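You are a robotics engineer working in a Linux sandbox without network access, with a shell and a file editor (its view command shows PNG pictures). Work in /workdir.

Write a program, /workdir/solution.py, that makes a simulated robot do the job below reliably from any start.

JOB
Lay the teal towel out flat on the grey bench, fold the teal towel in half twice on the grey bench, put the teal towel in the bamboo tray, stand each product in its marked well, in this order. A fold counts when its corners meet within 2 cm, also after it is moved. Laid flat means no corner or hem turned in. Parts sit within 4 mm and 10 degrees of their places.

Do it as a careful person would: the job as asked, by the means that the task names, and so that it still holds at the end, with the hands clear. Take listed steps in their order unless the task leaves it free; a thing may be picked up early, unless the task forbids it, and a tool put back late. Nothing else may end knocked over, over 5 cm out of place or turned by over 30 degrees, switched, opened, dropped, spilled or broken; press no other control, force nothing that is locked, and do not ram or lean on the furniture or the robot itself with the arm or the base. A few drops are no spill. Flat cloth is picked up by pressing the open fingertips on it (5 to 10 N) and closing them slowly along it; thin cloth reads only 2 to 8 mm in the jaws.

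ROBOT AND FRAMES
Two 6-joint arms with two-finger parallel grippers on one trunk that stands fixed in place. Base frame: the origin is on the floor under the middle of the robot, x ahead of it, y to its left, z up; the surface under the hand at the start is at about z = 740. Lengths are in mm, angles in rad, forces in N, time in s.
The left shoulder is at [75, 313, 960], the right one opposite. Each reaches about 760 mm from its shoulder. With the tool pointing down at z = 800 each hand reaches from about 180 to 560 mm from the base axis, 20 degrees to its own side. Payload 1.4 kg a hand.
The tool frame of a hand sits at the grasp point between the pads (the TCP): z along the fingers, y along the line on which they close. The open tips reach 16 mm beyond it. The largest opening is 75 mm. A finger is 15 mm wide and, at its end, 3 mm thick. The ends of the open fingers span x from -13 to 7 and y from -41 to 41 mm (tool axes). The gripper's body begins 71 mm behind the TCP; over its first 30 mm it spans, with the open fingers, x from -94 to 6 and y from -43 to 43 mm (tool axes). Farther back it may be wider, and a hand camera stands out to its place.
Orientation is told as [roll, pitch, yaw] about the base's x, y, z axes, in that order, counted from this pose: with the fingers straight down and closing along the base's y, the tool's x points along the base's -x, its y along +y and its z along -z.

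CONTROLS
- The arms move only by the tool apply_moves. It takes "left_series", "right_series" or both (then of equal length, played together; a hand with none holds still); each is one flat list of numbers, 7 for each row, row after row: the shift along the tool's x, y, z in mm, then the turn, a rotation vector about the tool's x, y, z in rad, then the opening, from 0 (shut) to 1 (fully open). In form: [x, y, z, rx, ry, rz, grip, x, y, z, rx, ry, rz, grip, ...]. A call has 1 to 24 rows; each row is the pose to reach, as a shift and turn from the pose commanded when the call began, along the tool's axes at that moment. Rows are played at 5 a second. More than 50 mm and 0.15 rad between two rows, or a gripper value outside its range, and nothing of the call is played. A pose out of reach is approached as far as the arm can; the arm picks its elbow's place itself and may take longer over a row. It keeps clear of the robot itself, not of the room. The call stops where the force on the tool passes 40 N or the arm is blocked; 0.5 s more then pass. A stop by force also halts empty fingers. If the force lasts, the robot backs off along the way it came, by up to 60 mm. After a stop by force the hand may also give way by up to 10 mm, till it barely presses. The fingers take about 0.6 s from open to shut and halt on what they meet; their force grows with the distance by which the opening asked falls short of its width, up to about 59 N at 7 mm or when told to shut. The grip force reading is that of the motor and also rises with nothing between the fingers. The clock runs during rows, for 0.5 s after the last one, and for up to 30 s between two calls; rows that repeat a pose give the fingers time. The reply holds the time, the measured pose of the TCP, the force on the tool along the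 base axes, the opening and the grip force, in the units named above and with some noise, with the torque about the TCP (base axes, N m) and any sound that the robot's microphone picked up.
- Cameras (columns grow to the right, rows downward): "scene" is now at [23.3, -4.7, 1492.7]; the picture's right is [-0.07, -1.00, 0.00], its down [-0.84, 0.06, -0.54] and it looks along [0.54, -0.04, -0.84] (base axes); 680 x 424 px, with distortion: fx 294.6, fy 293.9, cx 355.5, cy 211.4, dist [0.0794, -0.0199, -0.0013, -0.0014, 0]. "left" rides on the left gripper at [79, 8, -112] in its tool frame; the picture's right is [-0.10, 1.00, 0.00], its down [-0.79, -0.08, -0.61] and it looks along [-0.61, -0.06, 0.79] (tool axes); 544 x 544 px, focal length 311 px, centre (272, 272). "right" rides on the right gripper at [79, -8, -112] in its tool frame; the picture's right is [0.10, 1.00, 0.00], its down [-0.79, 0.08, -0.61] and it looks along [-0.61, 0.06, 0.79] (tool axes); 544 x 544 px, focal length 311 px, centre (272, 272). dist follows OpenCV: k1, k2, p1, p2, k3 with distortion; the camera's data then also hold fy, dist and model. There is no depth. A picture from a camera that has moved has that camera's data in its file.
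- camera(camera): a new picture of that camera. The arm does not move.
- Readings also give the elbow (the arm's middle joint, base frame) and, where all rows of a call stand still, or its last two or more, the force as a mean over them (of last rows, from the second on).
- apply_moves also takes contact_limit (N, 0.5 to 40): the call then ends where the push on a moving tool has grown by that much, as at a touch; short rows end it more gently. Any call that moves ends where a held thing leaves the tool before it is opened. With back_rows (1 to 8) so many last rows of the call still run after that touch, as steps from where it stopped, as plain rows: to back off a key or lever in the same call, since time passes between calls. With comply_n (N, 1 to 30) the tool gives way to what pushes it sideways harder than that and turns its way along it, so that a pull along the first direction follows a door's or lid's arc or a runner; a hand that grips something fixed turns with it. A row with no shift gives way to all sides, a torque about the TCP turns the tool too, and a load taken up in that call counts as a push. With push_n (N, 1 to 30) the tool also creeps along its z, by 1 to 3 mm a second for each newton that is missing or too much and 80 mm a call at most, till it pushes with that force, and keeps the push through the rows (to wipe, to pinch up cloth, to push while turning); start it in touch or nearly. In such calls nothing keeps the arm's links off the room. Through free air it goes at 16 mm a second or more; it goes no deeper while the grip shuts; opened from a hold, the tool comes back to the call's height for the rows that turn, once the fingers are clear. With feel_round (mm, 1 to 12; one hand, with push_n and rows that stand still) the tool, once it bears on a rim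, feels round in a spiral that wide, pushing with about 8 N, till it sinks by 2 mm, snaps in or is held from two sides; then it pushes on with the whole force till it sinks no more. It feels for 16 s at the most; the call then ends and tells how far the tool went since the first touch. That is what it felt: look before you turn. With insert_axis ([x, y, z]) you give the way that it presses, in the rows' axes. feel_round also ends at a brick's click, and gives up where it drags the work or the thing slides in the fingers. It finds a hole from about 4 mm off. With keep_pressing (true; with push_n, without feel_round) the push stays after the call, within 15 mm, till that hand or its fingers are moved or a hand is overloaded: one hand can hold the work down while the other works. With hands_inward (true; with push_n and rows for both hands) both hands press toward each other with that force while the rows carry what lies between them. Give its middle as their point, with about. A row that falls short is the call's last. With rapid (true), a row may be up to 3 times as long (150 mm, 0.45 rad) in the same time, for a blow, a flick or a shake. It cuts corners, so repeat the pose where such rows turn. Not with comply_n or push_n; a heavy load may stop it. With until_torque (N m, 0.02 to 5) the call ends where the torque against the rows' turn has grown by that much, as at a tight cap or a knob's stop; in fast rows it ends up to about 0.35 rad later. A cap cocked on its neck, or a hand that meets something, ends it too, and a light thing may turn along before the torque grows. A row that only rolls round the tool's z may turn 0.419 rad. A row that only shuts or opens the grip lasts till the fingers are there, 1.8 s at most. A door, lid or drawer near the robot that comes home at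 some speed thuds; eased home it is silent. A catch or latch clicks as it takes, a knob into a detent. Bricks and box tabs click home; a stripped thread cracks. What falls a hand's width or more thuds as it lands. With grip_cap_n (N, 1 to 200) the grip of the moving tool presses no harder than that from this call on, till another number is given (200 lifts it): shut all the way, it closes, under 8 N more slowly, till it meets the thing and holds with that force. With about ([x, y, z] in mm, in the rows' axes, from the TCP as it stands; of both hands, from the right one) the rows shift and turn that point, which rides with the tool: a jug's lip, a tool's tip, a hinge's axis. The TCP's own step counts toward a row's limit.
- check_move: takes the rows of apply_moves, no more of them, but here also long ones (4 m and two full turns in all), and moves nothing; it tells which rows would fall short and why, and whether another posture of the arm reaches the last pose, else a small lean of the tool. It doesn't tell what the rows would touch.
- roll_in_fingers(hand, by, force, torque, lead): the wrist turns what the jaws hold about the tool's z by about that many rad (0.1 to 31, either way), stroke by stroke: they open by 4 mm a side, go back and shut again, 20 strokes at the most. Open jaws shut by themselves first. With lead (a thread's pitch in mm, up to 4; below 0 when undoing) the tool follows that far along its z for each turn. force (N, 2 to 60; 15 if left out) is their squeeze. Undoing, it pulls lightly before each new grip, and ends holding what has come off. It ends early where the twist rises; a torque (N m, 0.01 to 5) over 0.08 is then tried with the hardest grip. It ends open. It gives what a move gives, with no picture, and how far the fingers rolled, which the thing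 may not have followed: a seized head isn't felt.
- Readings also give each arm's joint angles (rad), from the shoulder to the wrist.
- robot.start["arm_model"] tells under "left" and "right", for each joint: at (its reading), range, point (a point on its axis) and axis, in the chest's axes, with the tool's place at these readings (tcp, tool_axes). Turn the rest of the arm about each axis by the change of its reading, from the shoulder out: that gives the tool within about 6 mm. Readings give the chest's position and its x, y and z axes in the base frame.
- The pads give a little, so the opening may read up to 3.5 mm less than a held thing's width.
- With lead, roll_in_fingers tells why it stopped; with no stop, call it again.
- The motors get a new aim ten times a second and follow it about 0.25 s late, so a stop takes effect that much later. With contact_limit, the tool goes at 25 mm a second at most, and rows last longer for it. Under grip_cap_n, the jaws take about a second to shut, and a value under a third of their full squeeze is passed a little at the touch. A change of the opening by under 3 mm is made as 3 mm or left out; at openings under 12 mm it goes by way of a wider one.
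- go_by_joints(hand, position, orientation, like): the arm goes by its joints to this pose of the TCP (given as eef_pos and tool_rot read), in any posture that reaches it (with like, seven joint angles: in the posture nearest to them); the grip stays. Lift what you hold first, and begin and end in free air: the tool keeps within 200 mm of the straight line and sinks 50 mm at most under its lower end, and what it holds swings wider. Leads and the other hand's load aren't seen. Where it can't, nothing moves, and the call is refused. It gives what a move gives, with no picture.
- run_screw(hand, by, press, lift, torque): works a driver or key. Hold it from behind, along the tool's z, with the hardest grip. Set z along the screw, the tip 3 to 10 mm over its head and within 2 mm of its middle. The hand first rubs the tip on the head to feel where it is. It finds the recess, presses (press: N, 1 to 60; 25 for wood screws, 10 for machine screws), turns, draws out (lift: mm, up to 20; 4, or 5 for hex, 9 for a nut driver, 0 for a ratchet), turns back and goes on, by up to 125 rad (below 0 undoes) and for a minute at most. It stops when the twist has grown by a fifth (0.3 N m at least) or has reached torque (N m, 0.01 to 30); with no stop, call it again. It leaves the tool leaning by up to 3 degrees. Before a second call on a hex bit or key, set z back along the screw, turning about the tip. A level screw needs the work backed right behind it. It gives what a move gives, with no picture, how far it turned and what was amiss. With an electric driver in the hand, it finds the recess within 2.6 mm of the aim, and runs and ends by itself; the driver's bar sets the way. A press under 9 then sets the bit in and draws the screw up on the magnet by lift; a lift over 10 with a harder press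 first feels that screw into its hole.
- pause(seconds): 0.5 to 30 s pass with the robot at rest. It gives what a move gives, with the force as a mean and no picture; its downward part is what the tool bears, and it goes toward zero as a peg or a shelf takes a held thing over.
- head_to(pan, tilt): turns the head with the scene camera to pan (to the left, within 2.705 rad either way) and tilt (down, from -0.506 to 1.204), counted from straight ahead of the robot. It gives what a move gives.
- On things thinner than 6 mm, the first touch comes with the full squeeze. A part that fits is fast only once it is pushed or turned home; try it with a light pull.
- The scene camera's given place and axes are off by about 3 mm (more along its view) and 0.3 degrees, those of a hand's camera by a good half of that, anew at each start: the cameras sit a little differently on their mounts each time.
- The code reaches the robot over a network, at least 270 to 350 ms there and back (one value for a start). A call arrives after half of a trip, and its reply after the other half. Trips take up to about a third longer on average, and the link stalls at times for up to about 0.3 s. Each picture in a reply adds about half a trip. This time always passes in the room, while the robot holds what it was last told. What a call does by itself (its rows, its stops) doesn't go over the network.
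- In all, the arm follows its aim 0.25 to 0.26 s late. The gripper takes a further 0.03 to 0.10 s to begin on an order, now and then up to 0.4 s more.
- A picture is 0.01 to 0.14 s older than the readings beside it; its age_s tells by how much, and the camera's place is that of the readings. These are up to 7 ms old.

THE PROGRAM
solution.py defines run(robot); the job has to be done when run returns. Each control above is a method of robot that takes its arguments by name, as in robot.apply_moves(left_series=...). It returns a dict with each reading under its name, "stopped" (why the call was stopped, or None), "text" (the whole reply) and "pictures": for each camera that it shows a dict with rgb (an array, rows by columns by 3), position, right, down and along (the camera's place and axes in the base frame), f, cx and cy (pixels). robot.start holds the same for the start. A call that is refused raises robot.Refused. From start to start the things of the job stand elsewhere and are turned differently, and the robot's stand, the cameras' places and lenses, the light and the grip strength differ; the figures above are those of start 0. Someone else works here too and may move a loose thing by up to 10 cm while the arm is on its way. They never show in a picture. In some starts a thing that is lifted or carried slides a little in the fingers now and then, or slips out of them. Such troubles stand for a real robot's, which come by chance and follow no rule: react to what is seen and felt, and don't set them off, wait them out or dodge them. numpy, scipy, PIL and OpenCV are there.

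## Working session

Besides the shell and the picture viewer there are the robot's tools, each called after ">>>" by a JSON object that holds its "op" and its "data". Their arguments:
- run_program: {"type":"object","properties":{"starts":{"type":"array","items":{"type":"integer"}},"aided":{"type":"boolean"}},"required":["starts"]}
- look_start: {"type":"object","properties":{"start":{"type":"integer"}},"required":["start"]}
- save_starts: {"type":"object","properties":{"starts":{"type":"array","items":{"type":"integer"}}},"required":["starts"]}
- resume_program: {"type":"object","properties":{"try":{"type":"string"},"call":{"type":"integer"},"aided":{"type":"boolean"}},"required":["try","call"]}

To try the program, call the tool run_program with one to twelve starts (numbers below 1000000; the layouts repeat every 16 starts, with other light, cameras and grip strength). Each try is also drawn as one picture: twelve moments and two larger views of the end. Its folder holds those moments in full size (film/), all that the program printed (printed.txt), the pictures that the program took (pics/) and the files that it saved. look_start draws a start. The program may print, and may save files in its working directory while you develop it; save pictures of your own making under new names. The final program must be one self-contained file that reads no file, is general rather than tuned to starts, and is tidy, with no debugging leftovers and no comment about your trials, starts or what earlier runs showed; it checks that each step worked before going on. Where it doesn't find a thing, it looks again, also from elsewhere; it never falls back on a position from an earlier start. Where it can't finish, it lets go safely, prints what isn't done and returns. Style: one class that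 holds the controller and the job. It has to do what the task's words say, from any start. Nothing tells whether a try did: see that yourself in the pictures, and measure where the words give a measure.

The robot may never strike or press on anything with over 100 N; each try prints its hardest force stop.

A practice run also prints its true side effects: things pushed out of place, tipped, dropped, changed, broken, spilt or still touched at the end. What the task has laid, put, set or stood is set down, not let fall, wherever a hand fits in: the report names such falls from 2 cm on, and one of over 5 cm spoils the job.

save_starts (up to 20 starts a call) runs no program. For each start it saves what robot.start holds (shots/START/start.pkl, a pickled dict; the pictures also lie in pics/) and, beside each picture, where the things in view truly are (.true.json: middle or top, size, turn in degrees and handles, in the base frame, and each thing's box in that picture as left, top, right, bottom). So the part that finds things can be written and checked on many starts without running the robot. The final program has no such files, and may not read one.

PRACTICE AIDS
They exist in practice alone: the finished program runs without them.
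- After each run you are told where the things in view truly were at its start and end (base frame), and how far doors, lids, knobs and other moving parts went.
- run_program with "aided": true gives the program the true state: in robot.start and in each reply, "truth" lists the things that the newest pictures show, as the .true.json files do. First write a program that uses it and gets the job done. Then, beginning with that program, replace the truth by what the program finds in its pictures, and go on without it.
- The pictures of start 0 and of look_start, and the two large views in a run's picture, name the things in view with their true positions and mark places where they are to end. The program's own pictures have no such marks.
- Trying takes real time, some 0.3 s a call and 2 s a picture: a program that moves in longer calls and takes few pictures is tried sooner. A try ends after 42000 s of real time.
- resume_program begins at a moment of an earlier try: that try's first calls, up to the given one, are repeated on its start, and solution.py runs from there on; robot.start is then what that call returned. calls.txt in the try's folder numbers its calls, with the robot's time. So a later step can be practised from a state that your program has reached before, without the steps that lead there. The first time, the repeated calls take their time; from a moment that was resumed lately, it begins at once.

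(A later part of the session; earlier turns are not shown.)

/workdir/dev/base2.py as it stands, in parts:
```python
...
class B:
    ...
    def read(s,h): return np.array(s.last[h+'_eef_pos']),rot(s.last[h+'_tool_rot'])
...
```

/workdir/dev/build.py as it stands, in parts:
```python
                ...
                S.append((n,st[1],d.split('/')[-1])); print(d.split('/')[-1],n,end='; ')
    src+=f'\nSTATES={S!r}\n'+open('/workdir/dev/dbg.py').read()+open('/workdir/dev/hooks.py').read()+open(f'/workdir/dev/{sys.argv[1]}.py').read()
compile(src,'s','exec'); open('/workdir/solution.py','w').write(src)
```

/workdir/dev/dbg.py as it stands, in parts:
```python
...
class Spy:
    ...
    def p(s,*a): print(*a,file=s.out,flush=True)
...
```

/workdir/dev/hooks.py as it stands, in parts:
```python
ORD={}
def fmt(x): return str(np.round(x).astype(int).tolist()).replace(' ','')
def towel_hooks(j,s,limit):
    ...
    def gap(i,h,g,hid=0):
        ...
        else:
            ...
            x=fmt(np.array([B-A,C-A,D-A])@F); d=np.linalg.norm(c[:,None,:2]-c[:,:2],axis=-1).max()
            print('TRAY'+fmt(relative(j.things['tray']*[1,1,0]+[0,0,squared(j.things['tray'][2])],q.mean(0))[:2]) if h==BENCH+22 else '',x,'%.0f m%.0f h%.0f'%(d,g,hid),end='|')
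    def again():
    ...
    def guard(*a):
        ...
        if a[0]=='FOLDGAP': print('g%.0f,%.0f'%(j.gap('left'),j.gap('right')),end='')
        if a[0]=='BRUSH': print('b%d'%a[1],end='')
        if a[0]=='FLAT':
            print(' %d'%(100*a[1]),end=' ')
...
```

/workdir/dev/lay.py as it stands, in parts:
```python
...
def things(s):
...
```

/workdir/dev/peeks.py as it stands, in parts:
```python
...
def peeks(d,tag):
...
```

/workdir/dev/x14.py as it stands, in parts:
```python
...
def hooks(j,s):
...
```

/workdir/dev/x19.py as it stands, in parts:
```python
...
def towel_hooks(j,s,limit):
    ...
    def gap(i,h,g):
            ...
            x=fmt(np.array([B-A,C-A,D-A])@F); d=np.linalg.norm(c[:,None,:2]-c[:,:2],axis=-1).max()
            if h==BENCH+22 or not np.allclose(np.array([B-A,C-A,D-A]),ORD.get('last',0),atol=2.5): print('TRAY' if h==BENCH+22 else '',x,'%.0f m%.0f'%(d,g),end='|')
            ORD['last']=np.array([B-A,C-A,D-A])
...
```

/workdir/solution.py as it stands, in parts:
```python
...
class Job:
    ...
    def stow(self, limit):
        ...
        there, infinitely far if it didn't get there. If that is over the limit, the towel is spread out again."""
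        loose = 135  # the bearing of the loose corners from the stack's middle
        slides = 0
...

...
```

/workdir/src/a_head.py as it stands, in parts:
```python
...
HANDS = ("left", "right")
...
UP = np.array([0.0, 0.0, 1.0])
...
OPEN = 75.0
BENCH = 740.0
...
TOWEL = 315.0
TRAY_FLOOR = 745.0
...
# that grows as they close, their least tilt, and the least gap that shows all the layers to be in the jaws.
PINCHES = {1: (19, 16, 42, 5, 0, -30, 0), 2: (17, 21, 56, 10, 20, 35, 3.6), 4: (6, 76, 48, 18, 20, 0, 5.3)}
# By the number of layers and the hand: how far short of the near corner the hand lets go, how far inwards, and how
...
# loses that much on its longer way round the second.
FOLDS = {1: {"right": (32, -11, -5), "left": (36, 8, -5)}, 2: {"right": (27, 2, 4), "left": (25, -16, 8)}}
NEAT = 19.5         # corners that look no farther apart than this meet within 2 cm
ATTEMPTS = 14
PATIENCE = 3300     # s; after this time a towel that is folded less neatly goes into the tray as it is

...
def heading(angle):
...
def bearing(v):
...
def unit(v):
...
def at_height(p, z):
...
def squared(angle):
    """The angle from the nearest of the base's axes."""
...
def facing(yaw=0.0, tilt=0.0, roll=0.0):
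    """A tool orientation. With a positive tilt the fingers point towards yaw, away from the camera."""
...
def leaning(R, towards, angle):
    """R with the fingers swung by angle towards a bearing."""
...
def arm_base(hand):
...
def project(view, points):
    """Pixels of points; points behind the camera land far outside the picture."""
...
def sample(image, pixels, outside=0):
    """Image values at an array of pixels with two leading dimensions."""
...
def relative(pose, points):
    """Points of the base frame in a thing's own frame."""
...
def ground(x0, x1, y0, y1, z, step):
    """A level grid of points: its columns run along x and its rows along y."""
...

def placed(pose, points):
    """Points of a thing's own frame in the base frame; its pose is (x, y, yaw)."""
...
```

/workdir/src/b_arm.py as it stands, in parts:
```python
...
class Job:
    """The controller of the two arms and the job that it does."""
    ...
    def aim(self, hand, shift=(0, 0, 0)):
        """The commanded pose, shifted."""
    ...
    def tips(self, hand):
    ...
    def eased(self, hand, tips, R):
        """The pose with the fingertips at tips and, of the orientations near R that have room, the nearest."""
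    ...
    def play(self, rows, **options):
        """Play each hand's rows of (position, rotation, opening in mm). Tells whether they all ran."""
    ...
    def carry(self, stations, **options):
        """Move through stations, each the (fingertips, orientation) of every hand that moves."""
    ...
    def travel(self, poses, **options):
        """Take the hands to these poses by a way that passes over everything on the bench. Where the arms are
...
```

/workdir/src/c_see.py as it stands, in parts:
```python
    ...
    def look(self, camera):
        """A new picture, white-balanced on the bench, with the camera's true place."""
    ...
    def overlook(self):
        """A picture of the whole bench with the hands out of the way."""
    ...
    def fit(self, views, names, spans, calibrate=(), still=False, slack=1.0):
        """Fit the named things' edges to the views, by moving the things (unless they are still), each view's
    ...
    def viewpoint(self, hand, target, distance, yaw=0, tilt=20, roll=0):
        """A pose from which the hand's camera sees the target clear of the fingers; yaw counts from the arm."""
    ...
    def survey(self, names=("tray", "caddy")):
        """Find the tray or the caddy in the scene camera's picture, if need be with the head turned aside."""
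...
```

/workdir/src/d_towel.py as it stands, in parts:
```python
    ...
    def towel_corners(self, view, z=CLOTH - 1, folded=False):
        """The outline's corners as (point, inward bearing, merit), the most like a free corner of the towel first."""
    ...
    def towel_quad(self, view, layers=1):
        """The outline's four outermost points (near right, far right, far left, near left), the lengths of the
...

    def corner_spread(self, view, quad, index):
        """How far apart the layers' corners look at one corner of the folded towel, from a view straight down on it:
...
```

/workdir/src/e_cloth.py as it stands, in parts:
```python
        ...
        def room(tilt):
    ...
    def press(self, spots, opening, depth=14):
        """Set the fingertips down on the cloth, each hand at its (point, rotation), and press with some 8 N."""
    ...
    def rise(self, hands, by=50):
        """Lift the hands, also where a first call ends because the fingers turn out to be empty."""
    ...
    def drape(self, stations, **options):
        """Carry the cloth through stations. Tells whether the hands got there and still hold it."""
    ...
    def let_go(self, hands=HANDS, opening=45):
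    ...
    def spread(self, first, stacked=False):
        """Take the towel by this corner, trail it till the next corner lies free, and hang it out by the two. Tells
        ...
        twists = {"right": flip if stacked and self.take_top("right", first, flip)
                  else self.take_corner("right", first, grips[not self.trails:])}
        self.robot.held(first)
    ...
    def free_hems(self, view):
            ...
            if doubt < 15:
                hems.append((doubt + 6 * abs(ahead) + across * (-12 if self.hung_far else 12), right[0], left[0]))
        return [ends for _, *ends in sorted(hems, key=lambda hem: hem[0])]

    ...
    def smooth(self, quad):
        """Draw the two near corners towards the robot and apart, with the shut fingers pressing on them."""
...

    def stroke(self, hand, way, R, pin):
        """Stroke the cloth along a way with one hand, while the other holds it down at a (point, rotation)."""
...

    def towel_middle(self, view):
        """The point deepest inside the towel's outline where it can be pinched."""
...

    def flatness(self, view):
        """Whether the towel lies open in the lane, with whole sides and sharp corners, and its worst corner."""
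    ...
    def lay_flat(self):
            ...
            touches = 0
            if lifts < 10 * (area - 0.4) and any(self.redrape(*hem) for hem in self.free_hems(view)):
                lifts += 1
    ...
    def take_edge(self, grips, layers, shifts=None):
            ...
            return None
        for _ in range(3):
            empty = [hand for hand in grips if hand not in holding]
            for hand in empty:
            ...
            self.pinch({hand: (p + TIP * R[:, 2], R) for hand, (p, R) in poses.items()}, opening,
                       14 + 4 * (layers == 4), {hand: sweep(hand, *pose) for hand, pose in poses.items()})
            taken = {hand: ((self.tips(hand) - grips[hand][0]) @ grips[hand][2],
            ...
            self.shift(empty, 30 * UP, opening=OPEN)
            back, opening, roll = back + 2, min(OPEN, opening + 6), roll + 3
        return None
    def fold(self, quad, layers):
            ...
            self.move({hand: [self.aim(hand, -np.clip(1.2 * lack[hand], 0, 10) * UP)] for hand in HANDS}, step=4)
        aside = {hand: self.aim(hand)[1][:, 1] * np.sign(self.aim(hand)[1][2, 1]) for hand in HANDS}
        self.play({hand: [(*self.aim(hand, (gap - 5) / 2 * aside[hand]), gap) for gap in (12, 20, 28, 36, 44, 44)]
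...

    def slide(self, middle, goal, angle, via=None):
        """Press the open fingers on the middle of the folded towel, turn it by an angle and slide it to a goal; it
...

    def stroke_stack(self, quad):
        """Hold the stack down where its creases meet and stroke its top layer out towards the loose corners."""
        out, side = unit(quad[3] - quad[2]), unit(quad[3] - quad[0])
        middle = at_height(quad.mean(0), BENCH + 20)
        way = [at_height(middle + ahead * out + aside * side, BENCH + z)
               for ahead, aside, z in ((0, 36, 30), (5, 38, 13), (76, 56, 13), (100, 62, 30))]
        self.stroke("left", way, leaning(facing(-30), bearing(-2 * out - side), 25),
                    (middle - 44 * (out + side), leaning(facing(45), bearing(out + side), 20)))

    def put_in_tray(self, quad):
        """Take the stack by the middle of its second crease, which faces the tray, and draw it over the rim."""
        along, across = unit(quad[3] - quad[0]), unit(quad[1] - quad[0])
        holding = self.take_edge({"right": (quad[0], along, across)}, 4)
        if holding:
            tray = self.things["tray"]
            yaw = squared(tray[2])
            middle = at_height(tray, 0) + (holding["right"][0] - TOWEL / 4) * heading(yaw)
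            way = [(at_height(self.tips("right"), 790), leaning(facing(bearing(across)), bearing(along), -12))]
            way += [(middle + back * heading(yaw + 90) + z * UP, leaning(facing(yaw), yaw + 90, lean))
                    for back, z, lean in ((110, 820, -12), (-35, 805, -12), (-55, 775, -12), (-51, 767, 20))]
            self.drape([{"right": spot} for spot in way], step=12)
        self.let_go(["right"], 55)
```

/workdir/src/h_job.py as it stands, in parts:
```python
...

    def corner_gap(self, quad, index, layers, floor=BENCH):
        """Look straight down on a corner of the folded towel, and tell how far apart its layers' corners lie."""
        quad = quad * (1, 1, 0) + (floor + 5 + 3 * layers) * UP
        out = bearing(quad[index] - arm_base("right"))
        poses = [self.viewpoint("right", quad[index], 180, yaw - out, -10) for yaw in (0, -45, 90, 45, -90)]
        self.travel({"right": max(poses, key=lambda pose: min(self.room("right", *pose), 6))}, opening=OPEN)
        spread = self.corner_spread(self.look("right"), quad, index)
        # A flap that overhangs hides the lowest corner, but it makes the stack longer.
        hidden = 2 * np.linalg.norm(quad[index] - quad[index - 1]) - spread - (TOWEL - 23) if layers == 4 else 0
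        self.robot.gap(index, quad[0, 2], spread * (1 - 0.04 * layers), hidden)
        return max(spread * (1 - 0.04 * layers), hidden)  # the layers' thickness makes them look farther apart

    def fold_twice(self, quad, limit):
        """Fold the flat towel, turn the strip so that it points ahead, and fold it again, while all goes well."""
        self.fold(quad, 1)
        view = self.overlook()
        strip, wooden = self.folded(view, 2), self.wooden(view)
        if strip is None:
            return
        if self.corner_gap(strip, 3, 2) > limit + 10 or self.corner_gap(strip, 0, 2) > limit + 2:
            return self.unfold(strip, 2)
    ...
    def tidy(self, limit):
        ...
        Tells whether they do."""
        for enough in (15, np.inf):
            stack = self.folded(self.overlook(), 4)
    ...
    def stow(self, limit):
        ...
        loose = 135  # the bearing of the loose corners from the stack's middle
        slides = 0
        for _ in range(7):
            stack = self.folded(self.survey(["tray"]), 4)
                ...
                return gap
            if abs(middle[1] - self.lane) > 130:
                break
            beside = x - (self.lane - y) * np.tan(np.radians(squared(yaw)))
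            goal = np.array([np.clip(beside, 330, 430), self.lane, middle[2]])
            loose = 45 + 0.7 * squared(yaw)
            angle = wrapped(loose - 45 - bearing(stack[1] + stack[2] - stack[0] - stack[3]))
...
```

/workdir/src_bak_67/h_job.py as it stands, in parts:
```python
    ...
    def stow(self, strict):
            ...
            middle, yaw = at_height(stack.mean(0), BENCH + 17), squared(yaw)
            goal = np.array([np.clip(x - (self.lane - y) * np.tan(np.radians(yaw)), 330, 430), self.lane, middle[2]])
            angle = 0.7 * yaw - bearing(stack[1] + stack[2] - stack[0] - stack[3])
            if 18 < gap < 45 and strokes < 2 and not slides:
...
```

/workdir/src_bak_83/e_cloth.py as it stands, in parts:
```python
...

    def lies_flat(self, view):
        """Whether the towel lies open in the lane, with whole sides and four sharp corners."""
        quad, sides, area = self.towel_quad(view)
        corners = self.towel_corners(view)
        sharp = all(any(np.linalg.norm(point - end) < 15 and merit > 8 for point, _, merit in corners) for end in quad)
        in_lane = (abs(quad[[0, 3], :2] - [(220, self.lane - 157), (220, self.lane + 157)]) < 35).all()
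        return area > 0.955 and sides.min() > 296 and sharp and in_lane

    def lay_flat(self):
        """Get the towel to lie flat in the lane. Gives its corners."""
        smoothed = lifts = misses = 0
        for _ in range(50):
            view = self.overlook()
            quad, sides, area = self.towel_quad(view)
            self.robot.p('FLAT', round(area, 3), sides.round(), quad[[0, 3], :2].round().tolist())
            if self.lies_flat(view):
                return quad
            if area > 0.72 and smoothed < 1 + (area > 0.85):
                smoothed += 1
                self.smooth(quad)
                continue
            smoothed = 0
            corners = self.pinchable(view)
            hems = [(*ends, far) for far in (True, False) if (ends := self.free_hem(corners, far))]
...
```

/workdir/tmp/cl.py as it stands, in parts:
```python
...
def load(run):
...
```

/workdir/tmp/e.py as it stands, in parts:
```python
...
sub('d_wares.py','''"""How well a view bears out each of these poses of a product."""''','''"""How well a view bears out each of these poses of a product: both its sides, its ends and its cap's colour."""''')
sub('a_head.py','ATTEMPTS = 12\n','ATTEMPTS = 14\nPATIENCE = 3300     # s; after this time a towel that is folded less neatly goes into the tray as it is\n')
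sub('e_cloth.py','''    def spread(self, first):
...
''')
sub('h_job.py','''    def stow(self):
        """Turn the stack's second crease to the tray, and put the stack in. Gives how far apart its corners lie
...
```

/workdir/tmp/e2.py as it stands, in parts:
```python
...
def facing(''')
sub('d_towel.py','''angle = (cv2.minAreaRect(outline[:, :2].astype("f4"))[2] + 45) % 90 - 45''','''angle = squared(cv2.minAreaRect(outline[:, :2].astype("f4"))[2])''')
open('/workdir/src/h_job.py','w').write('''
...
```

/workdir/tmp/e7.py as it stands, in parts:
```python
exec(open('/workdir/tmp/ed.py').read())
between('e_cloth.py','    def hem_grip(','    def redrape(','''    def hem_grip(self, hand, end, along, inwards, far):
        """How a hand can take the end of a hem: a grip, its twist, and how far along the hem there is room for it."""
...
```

```bash
cd /workdir && cat > tmp/e94.py <<'EOF'
exec(open('/workdir/tmp/ed.py').read())
sub('a_head.py','2: (17, 21, 56, 10, 20, 35, 3.6), 4: (6, 76, 48, 18, 20, 0, 5.3)}','2: (17, 21, 56, 10, 20, 35, 4.2), 4: (12, 76, 60, 14, 20, 0, 5.3)}')
sub('a_head.py','FOLDS = {1: {"right": (32, -11, -5), "left": (36, 8, -5)}, 2: {"right": (27, 2, 4), "left": (25, -16, 8)}}',
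 'FOLDS = {1: {"right": (35, -8, -5), "left": (44, 5, -5)}, 2: {"right": (27, -2, 4), "left": (25, -12, 8)}}')
sub('a_head.py','PATIENCE = 3300 ','PATIENCE = 5000 ')
# spread
sub('e_cloth.py','grips[not self.trails:])}','grips[flip > 0 or not self.trails:])}')
sub('e_cloth.py','''                hems.append((doubt + 6 * abs(ahead) + across * (-12 if self.hung_far else 12), right[0], left[0]))
''','''                doubt += 0.4 * max(0, TOWEL - np.linalg.norm(hem)) + 6 * abs(ahead)
                hems.append((doubt + across * (-5 if self.hung_far else 5), right[0], left[0]))
''')
between('e_cloth.py','    def stroke(self','    def towel_middle','')
between('e_cloth.py','    def flatness(self','            if lifts < 10 *','''    def lies_flat(self, view):
        """Whether the towel lies open in the lane, with whole sides and sharp corners."""
        quad, sides, area = self.towel_quad(view)
        sharp = [point for point, _, merit in self.towel_corners(view) if merit > 8]
        return (area > 0.955 and sides.min() > 296
                and all(any(np.linalg.norm(point - end) < 15 for point in sharp) for end in quad)
                and (abs(quad[[0, 3], :2] - [(220, self.lane - 157), (220, self.lane + 157)]) < 35).all())

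    def lay_flat(self):
        """Get the towel to lie flat in the lane. Gives its corners."""
        touches = lifts = misses = 0
        for _ in range(60):
            view = self.overlook()
            quad, sides, area = self.towel_quad(view)
            self.robot.p('FLAT', round(area, 3), sides.round(), quad[[0, 3], :2].round().tolist())
            if self.lies_flat(view):
                return quad
            if touches < (area > 0.8) + 1 * (area > 0.96):
                touches += 1
                self.smooth(quad)
                continue
            touches = 0
''')
sub('e_cloth.py','''        for _ in range(3):
            empty = [hand for hand in grips if hand not in holding]''','''        for tries in range(3):
            empty = [hand for hand in grips if hand not in holding]''')
sub('e_cloth.py','''                       14 + 4 * (layers == 4), {hand: sweep(hand, *pose) for hand, pose in poses.items()})''',
'''                       14 + 4 * (tries > 0 or layers == 4), {hand: sweep(hand, *pose) for hand, pose in poses.items()})''')
sub('e_cloth.py','min(OPEN, opening + 6), roll + 3','min(OPEN, opening + min(3 * layers, 6)), roll + 3')
between('e_cloth.py','        aside = {hand: self.aim(hand)[1][:, 1] * np.sign','    def slide(','''        # A double hem is let go with the lower finger still. A single one would flip back, so the upper one stays.
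        way, retreat = ((-1, -1, 1.25), (26, 30, 25)) if layers == 1 else (1, (4, 18, 18))
        aside = {hand: self.aim(hand)[1][:, 1] * np.sign(self.aim(hand)[1][2, 1]) * way for hand in HANDS}
        self.play({hand: [(*self.aim(hand, (gap - 5) / 2 * aside[hand]), gap) for gap in (12, 20, 28, 36, 44, 44)]
                   for hand in HANDS})
        self.carry([station(-ahead, *rest) for ahead, *rest in zip(retreat, (28, 43, 90), (33, 25, 10))], step=10)

''')
between('e_cloth.py','    def stroke_stack(',None,'''    def stroke_stack(self, quad):
        """Hold the stack down where its creases meet and stroke its top layer out towards the loose corners."""
        out, side = unit(quad[3] - quad[2]), unit(quad[3] - quad[0])
        middle = at_height(quad.mean(0), BENCH + 20)
        way = [at_height(middle + ahead * out + aside * side, BENCH + z)
               for ahead, aside, z in ((0, 36, 30), (5, 38, 13), (76, 56, 13), (100, 62, 30))]
        R = leaning(facing(-30), bearing(-2 * out - side), 25)
        pin, pin_R = middle - 44 * (out + side), leaning(facing(45), bearing(out + side), 20)
        if self.travel(self.station({"right": (pin + 40 * UP, pin_R), "left": (way[0] + 30 * UP, R)}), opening=24):
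            self.press({"right": (pin, self.eased("right", pin, pin_R)[1])}, 24, 22)
            self.carry([{"left": (p, R)} for p in way], step=8)
            self.rise(HANDS, 50)

    def tray_frame(self):
        """The tray's pose, with its y axis towards the lane."""
        x, y, yaw = self.things["tray"]
        return x, y, squared(yaw)

    def put_in_tray(self, quad):
        """Take the stack by the middle of its second crease, which faces the tray, and draw it over the rim."""
        along, across = unit(quad[3] - quad[0]), unit(quad[1] - quad[0])
        holding = self.take_edge({"right": (quad[0], along, across)}, 4)
        if holding:
            tray = self.tray_frame()
            x, yaw = holding["right"][0] - TOWEL / 4, tray[2]
            way = [(at_height(self.tips("right"), 790), leaning(facing(bearing(across)), bearing(along), -12))]
            way += [(placed(tray, (x, y, z)), leaning(facing(yaw), yaw + 90, lean))
                    for y, z, lean in ((110, 820, -12), (-30, 805, -12), (-42, 778, -12), (-38, 770, 20))]
            self.drape([{"right": spot} for spot in way], step=12)
        self.let_go(["right"], 60)

    def square_up(self, quad):
        """Push the stack in the tray by its crease till the tray's wall evens out its layers. The open fingers stay
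        off the floor, or they would drag the tray along."""
        tray = self.tray_frame()
        crease, R = relative(tray, quad[:2]), facing(tray[2] - 90)
        x, y = crease[:, 0].mean(), max(crease[:, 1].min(), -83)
        above, *way = placed(tray, [(x, y - 24, 785), (x, y - 12, 752), (x, -33, 752), (x, -45, 754), (x, -45, 810)])
        if self.travel(self.station({"right": (above, R)}), opening=OPEN):
            lag = above - self.tips("right")
            self.carry([{"right": (p + lag, R)} for p in way], step=6)
''')
between('d_towel.py','    def corner_spread(',None,'''    def layer_corners(self, view, quad, index):
        """The layers' corners at one corner of the folded towel, from a view straight down on it: the outline's
        corners there and, last, the corner of the top layer. None if they aren't to be seen."""
        grid = ground(-100, 35, -100, 35, 0, 0.5)
        axes = corner_axes(quad, index)
        log = np.log(sample(view["rgb"], project(view, quad[index] + grid @ axes)) + 0.03)
        red, green, blue = np.moveaxis(cv2.GaussianBlur(log, (0, 0), 1.3), -1, 0)
        teal = (green - red > 0.12) & (green - blue < 0.4) & (green - blue > -0.25)
        teal = cv2.morphologyEx(teal.astype("u1"), cv2.MORPH_OPEN, np.ones((3, 3)))
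        if not teal[60:130, 60:130].any():
            return None
        gx, gy = (cv2.Sobel(green - cv2.GaussianBlur(green, (0, 0), 3), -1, i, 1 - i) for i in (1, 0))
        lines = np.linalg.norm(cv2.GaussianBlur(np.dstack([gx * gx - gy * gy, 2 * gx * gy]), (0, 0), 2), axis=2)
        plain = cv2.distanceTransform(teal & (lines < 9 * np.median(lines[teal > 0])), cv2.DIST_L2, 5) > 8.5
        faces, pieces = (cv2.connectedComponents(mask.astype("u1"))[1] for mask in (plain, teal))
        top, whole = (grid[labels == np.bincount(labels[60:130, 60:130].ravel(), minlength=2)[1:].argmax() + 1]
                      for labels in (faces, pieces))
        if not len(top):
            return None
        ends = np.array([whole[(whole @ heading(angle)).argmax()] for angle in range(-5, 96, 5)])
        sharp = (np.linalg.norm(ends[2:] - ends[:-2], axis=1) < 4) & (ends[1:-1].min(1) > -50)
        return quad[index] + np.r_[ends[1:-1][sharp], [top[(top @ heading(45)).argmax()] + (5.5, 3.5, 0)]] @ axes

    def flap_on_top(self, view, quad, index):
        """Whether edges show on the stack's top behind its loose corners, as where one of them is turned back."""
        pixels = project(view, quad[index] + ground(-125, -40, -125, -25, 0, 1) @ corner_axes(quad, index))
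        green = np.log(sample(view["rgb"], pixels)[..., 1] + 0.03)
        clear = cv2.erode((sample(view["clear"], pixels) > 0.99).astype("u1"), np.ones((13, 13))) > 0
        return (abs(cv2.GaussianBlur(green, (0, 0), 1) - cv2.GaussianBlur(green, (0, 0), 3))[clear] > 0.05).sum() > 250
''')
sub('a_head.py','''def placed(pose, points):''','''def corner_axes(quad, index):
    """Square axes that point out of a quadrangle at a corner, along the side that leads there and the next one."""
    diagonal = bearing(unit(quad[index] - quad[[index - 1, index - 3]]).sum(0))
    return np.array([heading(diagonal + 45), heading(diagonal - 45), UP])


def placed(pose, points):''')
between('h_job.py','    def corner_gap(','    def fold_twice(','''    def corner_gap(self, quad, index, layers, floor=BENCH):
        """Look straight down on a corner of the folded towel, and tell how far apart its layers' corners lie."""
        quad = quad * (1, 1, 0) + (floor + 5 + 3 * layers) * UP
        out = bearing(quad[index] - arm_base("right"))
        poses = [self.viewpoint("right", quad[index], 180, yaw - out, -10) for yaw in (0, -45, 90, 45, -90)]
        self.travel({"right": max(poses, key=lambda pose: min(self.room("right", *pose), 6))}, opening=OPEN)
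        view = self.look("right")
        corners = self.layer_corners(view, quad, index)
        if corners is None or (layers, floor) == (4, BENCH) and self.flap_on_top(view, quad, index):
            self.robot.gap(index, quad[0, 2], 999)
            return np.inf
        gap = np.linalg.norm(corners[:, None] - corners, axis=2).max() * (1 - 0.04 * layers)  # thick layers spread
        self.robot.gap(index, quad[0, 2], gap, 2 * np.linalg.norm(quad[index] - quad[index - 1]) - gap / (1 - 0.04 * layers) - (TOWEL - 23))
        if floor == TRAY_FLOOR:  # the lowest corner may be hidden, but it lies at the wall
            self.fit([view], ["tray"], (14, 8, 5, 3))
            self.robot.p('WALL', relative(self.tray_frame(), corners)[:, 1].max(), relative(self.tray_frame(), corners)[-1, 1])
            gap = max(gap, relative(self.tray_frame(), corners)[-1, 1] - 100)
        return gap

''')
sub('h_job.py','if self.corner_gap(strip, 3, 2) > limit + 10 or self.corner_gap(strip, 0, 2) > limit + 2:','if any(self.corner_gap(strip, index, 2) > limit + 2 for index in (3, 0)):')
sub('h_job.py','for enough in (15, np.inf):','for enough in (limit, np.inf):')
between('h_job.py','        slides = 0\n','            if abs(middle[1] - self.lane)','''        slides, pushed = 0, False
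        for _ in range(8):
            stack = self.folded(self.survey(["tray"]), 4)
            if stack is None:
                break
            stack = np.roll(stack, 2 - (stack @ heading(loose)).argmax(), 0)
            middle, (x, y, yaw) = at_height(stack.mean(0), BENCH + 17), self.tray_frame()
            if abs(relative((x, y, yaw), middle)[:2]).max() < 55:
                if not pushed:
                    self.robot.p('PUSH')
                    self.square_up(stack)
                    pushed = True
                    continue
                gap = self.corner_gap(stack, 2, 4, TRAY_FLOOR)
                if gap > limit:
                    self.spread((at_height(stack[2], TRAY_FLOOR + 20), bearing(stack[0] - stack[2]), 10), stacked=True)
                return gap
''')
sub('h_job.py','np.tan(np.radians(squared(yaw)))','np.tan(np.radians(yaw))')
sub('h_job.py','0.7 * squared(yaw)','0.7 * yaw')
EOF
cat tmp/ed.py; python3 tmp/e94.py; cat dev/dbg.py
```

```text
import re
def sub(f,a,b,n=1):
    f='/workdir/src/'+f; s=open(f).read(); assert s.count(a)>=1,(f,a[:60]); assert n==0 or s.count(a)==n,(f,a[:60],s.count(a)); open(f,'w').write(s.replace(a,b))
def between(f,a,b,new):
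    f='/workdir/src/'+f; s=open(f).read(); i=s.index(a); k=s.index(b,i) if b else len(s); open(f,'w').write(s[:i]+new+s[k:])

import pickle, time, traceback
np.set_printoptions(suppress=True,linewidth=220,precision=1)
class Spy:
    def __init__(s,robot): s.r=robot; s.start=robot.start; s.Refused=robot.Refused; s.log=open('log.tmp','wb'); s.n=0; s.truth={}; s.job=None; s.out=open('out.txt','w'); s.states={}; s.t0=time.time()
    def p(s,*a): print(*a,file=s.out,flush=True)
    def __getattr__(s,name):
        def f(**k):
            import sys
            fr=sys._getframe(1); where=[]
            while fr and len(where)<7: where.append(fr.f_code.co_name); fr=fr.f_back
            where=[w for w in where if w not in('play','move','f','run','main','<module>','<dictcomp>','<listcomp>')][:3]
            r=getattr(s.r,name)(**k); s.n+=1; j=s.job
            pickle.dump((name,k,r,j and pickle.dumps((j.errors,j.mounts,j.things,j.products)),where,s.n),s.log)
            for t in r.get('truth',[]): s.truth[t['name']]=t
            if name=='camera':
                t={t['name']:t for t in r.get('truth',[])}.get('teal towel')
                s.p(s.n,'cam',k['camera'],'/'.join(where),*([np.array(t['own_corners']).astype(int).tolist(),t['top_z'],t['lies_open']] if t and SHOW_TOWEL else []))
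            if name=='apply_moves' and j:
                old=j.reading; j.reading=r
                x=[l for l in r['text'].split('\n') if l and not l.startswith(('left_','right_','clock','chest','head','left joints','right joints','stops so far'))]
                for h in HANDS:
                    if h+'_series' in k:
                        p,R=j.pose(h); q,Q=j.aim(h)
                        s.p(s.n,r['clock'],'/'.join(where),h[0],'tips',j.tips(h),'err',p-q,np.degrees(rotvec(R@Q.T)),'F',r[h+'_contact_force'],'gap',r[h+'_finger_gap'])
                if x: s.p('     >>',x)
                j.reading=old
            return r
        return f
    def mark(s,tag):
        j=s.job; s.states[tag]=(s.n,pickle.dumps({k:v for k,v in j.__dict__.items() if k!='robot' and not callable(v)})); s.p('==== MARK',tag,s.n,j.reading.get('clock'),round(time.time()-s.t0))
    def save(s):
        s.log.close(); f=open('log.tmp','rb'); L=[]
        while f.peek(1): L.append(pickle.load(f))
        open('log.tmp','wb').close()
        pickle.dump((s.start,L),open('log.pkl','wb')); pickle.dump(s.states,open('states.pkl','wb'))
SHOW_TOWEL=True
def run(robot):
    spy=Spy(robot); global STATE; STATE=None
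    if STATES and robot.start.get('clock',1)>0:
        def far(st):
            r=pickle.loads(st[1])['reading']
            if 'left_eef_pos' in robot.start: return sum(np.abs(np.array(r[k])-robot.start[k]).sum() for k in('left_eef_pos','right_eef_pos','clock'))
            return np.abs(np.array(next(iter(robot.start['pictures'].values()))['position'])-pickle.loads(st[1]).get('_eye',0)).sum()
        STATE=min(STATES,key=far); spy.p('RESUME',STATE[2],far(STATE),list(robot.start)[:8])
    if STATE:
        j=Job.__new__(Job); j.__dict__.update(pickle.loads(STATE[1])); j.robot=spy; spy.n=STATE[0]
    else: j=Job(spy)
    spy.job=j
    try: main(j,spy)
    except Exception as e: print('EXC',repr(e)[:150]); spy.p(traceback.format_exc())
    spy.save()
```

```bash
cd /workdir && python3 - <<'EOF'
s=open('dev/hooks.py').read()
s=s.replace("""        if a[0]=='BRUSH': print('b%d'%a[1],end='')
""","""        if a[0] in('PUSH','WALL'):
            t=s.truth['bamboo tray']; c=relative([*t['centre'][:2],squared(t['yaw'])],corners()[ORD.get('o',[0,1,2,3])])
            print(a[0][0]+fmt(c[:,1]),fmt(a[1:]) if a[1:] else '%.0f'%np.linalg.norm(c[:,None,:2]-c[:,:2],axis=-1).max(),end='|')
""")
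s=s.replace("""print('TRAY'+fmt(relative(j.things['tray']*[1,1,0]+[0,0,squared(j.things['tray'][2])],q.mean(0))[:2]) if h==BENCH+22 else '',x,""","""print('TRAY' if h==BENCH+22 else '',x,""")
open('dev/hooks.py','w').write(s)
EOF
cat > tmp/a4.py <<'EOF'
exec(open('/workdir/tmp/fl.py').read().split("if __name")[0])
P=pickle.load(open('/workdir/tmp/peeks.pkl','rb')); j=Job.__new__(Job); out=[]
for v in P:
    v=dict(v,rgb=v['rgb'].astype('f4'),clear=v['clear'].astype('f4')); q=v['quad']; c=v['c']; e=np.linalg.norm(c[:,None,:2]-c[:,:2],axis=-1).max()
    if np.linalg.norm((v['eye']-q[3])[:2])>60: continue
    k=j.layer_corners(v,q,3); out.append((round(e),None if k is None else round(.84*np.linalg.norm(k[:,None]-k,axis=2).max()),int(j.flap_on_top(v,q,3))))
print(sorted(out,key=lambda o:o[0]))
EOF
python3 tmp/a4.py; cat tmp/mock.py | head -30; python3 dev/build.py x32
```

```text
[(12, 13, 0), (13, 14, 0), (13, 14, 0), (13, 15, 0), (13, 14, 0), (15, 15, 0), (15, 15, 0), (16, 10, 0), (16, 14, 0), (16, 10, 0), (17, 14, 0), (17, 15, 0), (17, 18, 0), (17, 16, 0), (18, 14, 0), (18, 18, 0), (18, 15, 0), (19, 15, 0), (19, 15, 0), (19, 14, 0), (19, 21, 0), (20, 19, 0), (20, 16, 0), (20, 6, 0), (21, 24, 0), (21, 24, 0), (21, 22, 0), (22, 14, 0), (23, 12, 0), (24, 23, 0), (24, 25, 0), (25, 23, 0), (25, 24, 0), (26, 26, 0), (26, 24, 0), (26, 24, 0), (27, 27, 0), (29, 25, 0), (30, 20, 0), (30, 26, 0), (30, 13, 0), (32, 34, 0), (33, 7, 0), (35, 34, 0), (42, 38, 0), (46, 39, 0), (137, 17, 1), (140, 13, 1), (191, 11, 1), (197, 4, 1)]
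exec(open('/workdir/tmp/fl.py').read().split("if __name")[0])
S=pickle.load(open('/workdir/tmp/states.pkl','rb')); st,_=pickle.load(open('/workdir/runs/085_start204/log.pkl','rb'))
class Mock:
    Refused=KeyError
    def __init__(s): s.start=st; s.log=[]
    def __getattr__(s,n): return lambda *a,**k: s.log.append((n,a))
    def apply_moves(s,**k):
        j=s.j; r=dict(j.reading,stopped=None,text=''); P={}
        for h in HANDS:
            if h+'_series' in k:
                rows=np.array(k[h+'_series']).reshape(-1,7); p0,R0=j.read_pose(h); prev=np.zeros(7)
                for w in rows:
                    assert np.linalg.norm(w[:3]-prev[:3])<=50 and np.linalg.norm(rotvec(turn(w[3:6]).T@turn(prev[3:6])))<=0.15 and 0<=w[6]<=1; prev=w
                P[h]=[(p0+R0@w[:3],R0@turn(w[3:6])) for w in rows]; p,R=P[h][-1]
                r[h+'_eef_pos']=p; r[h+'_tool_rot']=Rotation.from_matrix(R@TOOL_DOWN.T).as_euler('xyz'); r[h+'_finger_gap']=max(4.2,75*rows[-1,6])
        f=sys._getframe(1); w=[]
        while f: w.append(f.f_code.co_name); f=f.f_back
        w=[x for x in w if x not in('play','move','carry')][0]
        for i in range(0,len(rows),2):
            s.room.append(min((j.room(h,*P[h][i]),w,h,P[h][i][0].round().tolist()) for h in P)); s.ap.append((j.apart({h:P[h][i] for h in P}),w))
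        return r
def mock(v,things,lane):
    m=Mock(); j=m.j=Job(m); j.things,j.lane=things,lane; m.room=[]; m.ap=[]; j.park(); m.room=[]; m.ap=[]
    v=dict(v,rgb=v['rgb'].astype('f4'),clear=v['clear'].astype('f4')); j.look=lambda c:v
    return m,j,v
if __name__=='__main__':
  for x in S:
    if 'spread' in x[0]['where']: continue
    m,j,v=mock(*x); q,L,a=j.towel_quad(v)
    if not 0.4<a<0.93: continue
```

```bash
cd /workdir && cat > dev/x36.py <<'EOF'
def main(j,s):
    towel_hooks(j,s,9999); j.overlook()
    c=np.array(s.truth['teal towel']['own_corners']); a=c[:,2].argmin(); d=max(((a+1)%4,(a-1)%4),key=lambda i:c[i,2]); b=(2*a-d)%4; ORD['o']=[a,b,(a+2)%4,d]
    print(j.stow(5)); j.overlook()
EOF
python3 dev/build.py x36 086_start216 tw181
```

```text
086_start216 180; 
```

>>> {"op": "resume_program", "data": {"try": "086_start216", "call": 180, "aided": true}}

```text
start 216: the program ran to its end; ended at 632 s after 74 calls; force stops 0; side effects: none; picture: runs/094_start216/film.png
truly, at the start (base frame, mm): teal towel middle [404.0, 1.0, 758.0], its own corners [[280.0, -23.0, 743.0], [403.0, -98.0, 743.0], [526.0, -28.0, 743.0], [370.0, 110.0, 743.0]], 35% lying open; grey bench top [600.0, -55.0, 740.0], turned -90.0 degrees; facial tray top [355.0, -404.0, 745.0], turned -66.0 degrees; facial caddy middle [671.0, 267.0, 750.0], turned -168.0 degrees; small cleanser bottle middle [465.0, 250.0, 792.0], turned -95.0 degrees; small toner bottle middle [459.0, 182.0, 788.0], turned -95.0 degrees; small serum bottle middle [471.0, 318.0, 781.0], turned -95.0 degrees; small mask jar middle [391.0, 188.0, 769.0], turned -95.0 degrees; small cream jar middle [403.0, 324.0, 768.0], turned -95.0 degrees; small eye gel vial middle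 [397.0, 256.0, 776.0], turned -95.0 degrees; goods board middle [431.0, 253.0, 744.0], turned -95.0 degrees; bamboo tray middle [355.0, -404.0, 751.0], turned -66.0 degrees
truly, at the end (base frame, mm): teal towel middle [323.0, -56.0, 750.0], its own corners [[333.0, 73.0, 743.0], [457.0, 72.0, 747.0], [362.0, -50.0, 748.0], [348.0, -150.0, 743.0]], 53% lying open; grey bench top [600.0, -55.0, 740.0], turned -90.0 degrees; facial tray top [355.0, -404.0, 745.0], turned -67.0 degrees; facial caddy middle [671.0, 267.0, 750.0], turned -168.0 degrees; small cleanser bottle middle [465.0, 250.0, 792.0], turned -95.0 degrees; small toner bottle middle [459.0, 182.0, 788.0], turned -95.0 degrees; small serum bottle middle [471.0, 318.0, 781.0], turned -95.0 degrees; small mask jar middle [391.0, 188.0, 769.0], turned -95.0 degrees; small cream jar middle [403.0, 324.0, 768.0], turned -95.0 degrees; small eye gel vial middle [397.0, 256.0, 776.0], turned -95.0 degrees; bamboo tray middle [355.0, -404.0, 751.0], turned -67.0 degrees; goods board middle [431.0, 253.0, 744.0], turned -95.0 degrees
P[-65,-60,-70,-72] 17|TRAY [[14,-4],[15,5],[-1,4]] 17 m3 h-13|W[-29,-23,-32,-33] [121,118]|r38:4 R10/4n0-L15/0..-L14/617.951508656471702
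```

```bash
cd /workdir && sed -i 's/loose = 135 /loose = 45 /; s/print(j.stow(5))/print(j.stow(50))/' solution.py
```

```text
(no output)
```

>>> {"op": "resume_program", "data": {"try": "086_start216", "call": 180, "aided": true}}

```text
start 216: the program ran to its end; ended at 485 s after 30 calls; force stops 0; side effects: none; picture: runs/095_start216/film.png
truly, at the start (base frame, mm): teal towel middle [404.0, 1.0, 758.0], its own corners [[280.0, -23.0, 743.0], [403.0, -98.0, 743.0], [526.0, -28.0, 743.0], [370.0, 110.0, 743.0]], 35% lying open; grey bench top [600.0, -55.0, 740.0], turned -90.0 degrees; facial tray top [355.0, -404.0, 745.0], turned -66.0 degrees; facial caddy middle [671.0, 267.0, 750.0], turned -168.0 degrees; small cleanser bottle middle [465.0, 250.0, 792.0], turned -95.0 degrees; small toner bottle middle [459.0, 182.0, 788.0], turned -95.0 degrees; small serum bottle middle [471.0, 318.0, 781.0], turned -95.0 degrees; small mask jar middle [391.0, 188.0, 769.0], turned -95.0 degrees; small cream jar middle [403.0, 324.0, 768.0], turned -95.0 degrees; small eye gel vial middle [397.0, 256.0, 776.0], turned -95.0 degrees; goods board middle [431.0, 253.0, 744.0], turned -95.0 degrees; bamboo tray middle [355.0, -404.0, 751.0], turned -66.0 degrees
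truly, at the end (base frame, mm): teal towel middle [352.0, -378.0, 758.0], its own corners [[390.0, -288.0, 748.0], [386.0, -280.0, 754.0], [390.0, -273.0, 759.0], [396.0, -287.0, 773.0]], 28% lying open; grey bench top [600.0, -55.0, 740.0], turned -90.0 degrees; facial tray top [355.0, -404.0, 745.0], turned -66.0 degrees; facial caddy middle [671.0, 267.0, 750.0], turned -168.0 degrees; small cleanser bottle middle [465.0, 250.0, 792.0], turned -95.0 degrees; small toner bottle middle [459.0, 182.0, 788.0], turned -95.0 degrees; small serum bottle middle [471.0, 318.0, 781.0], turned -95.0 degrees; small mask jar middle [391.0, 188.0, 769.0], turned -95.0 degrees; small cream jar middle [403.0, 324.0, 768.0], turned -95.0 degrees; small eye gel vial middle [397.0, 256.0, 776.0], turned -95.0 degrees; bamboo tray middle [355.0, -404.0, 751.0], turned -66.0 degrees; goods board middle [431.0, 253.0, 744.0], turned -95.0 degrees
P[71,79,83,69] 15|TRAY [[9,0],[13,7],[-2,6]] 15 m17 h5|W[92,101,105,90] [106,86]|16.57271251183705
```

```bash
cd /workdir && cp -r src src_bak_95 && python3 dev/build.py x32
```

```text
(no output)
```

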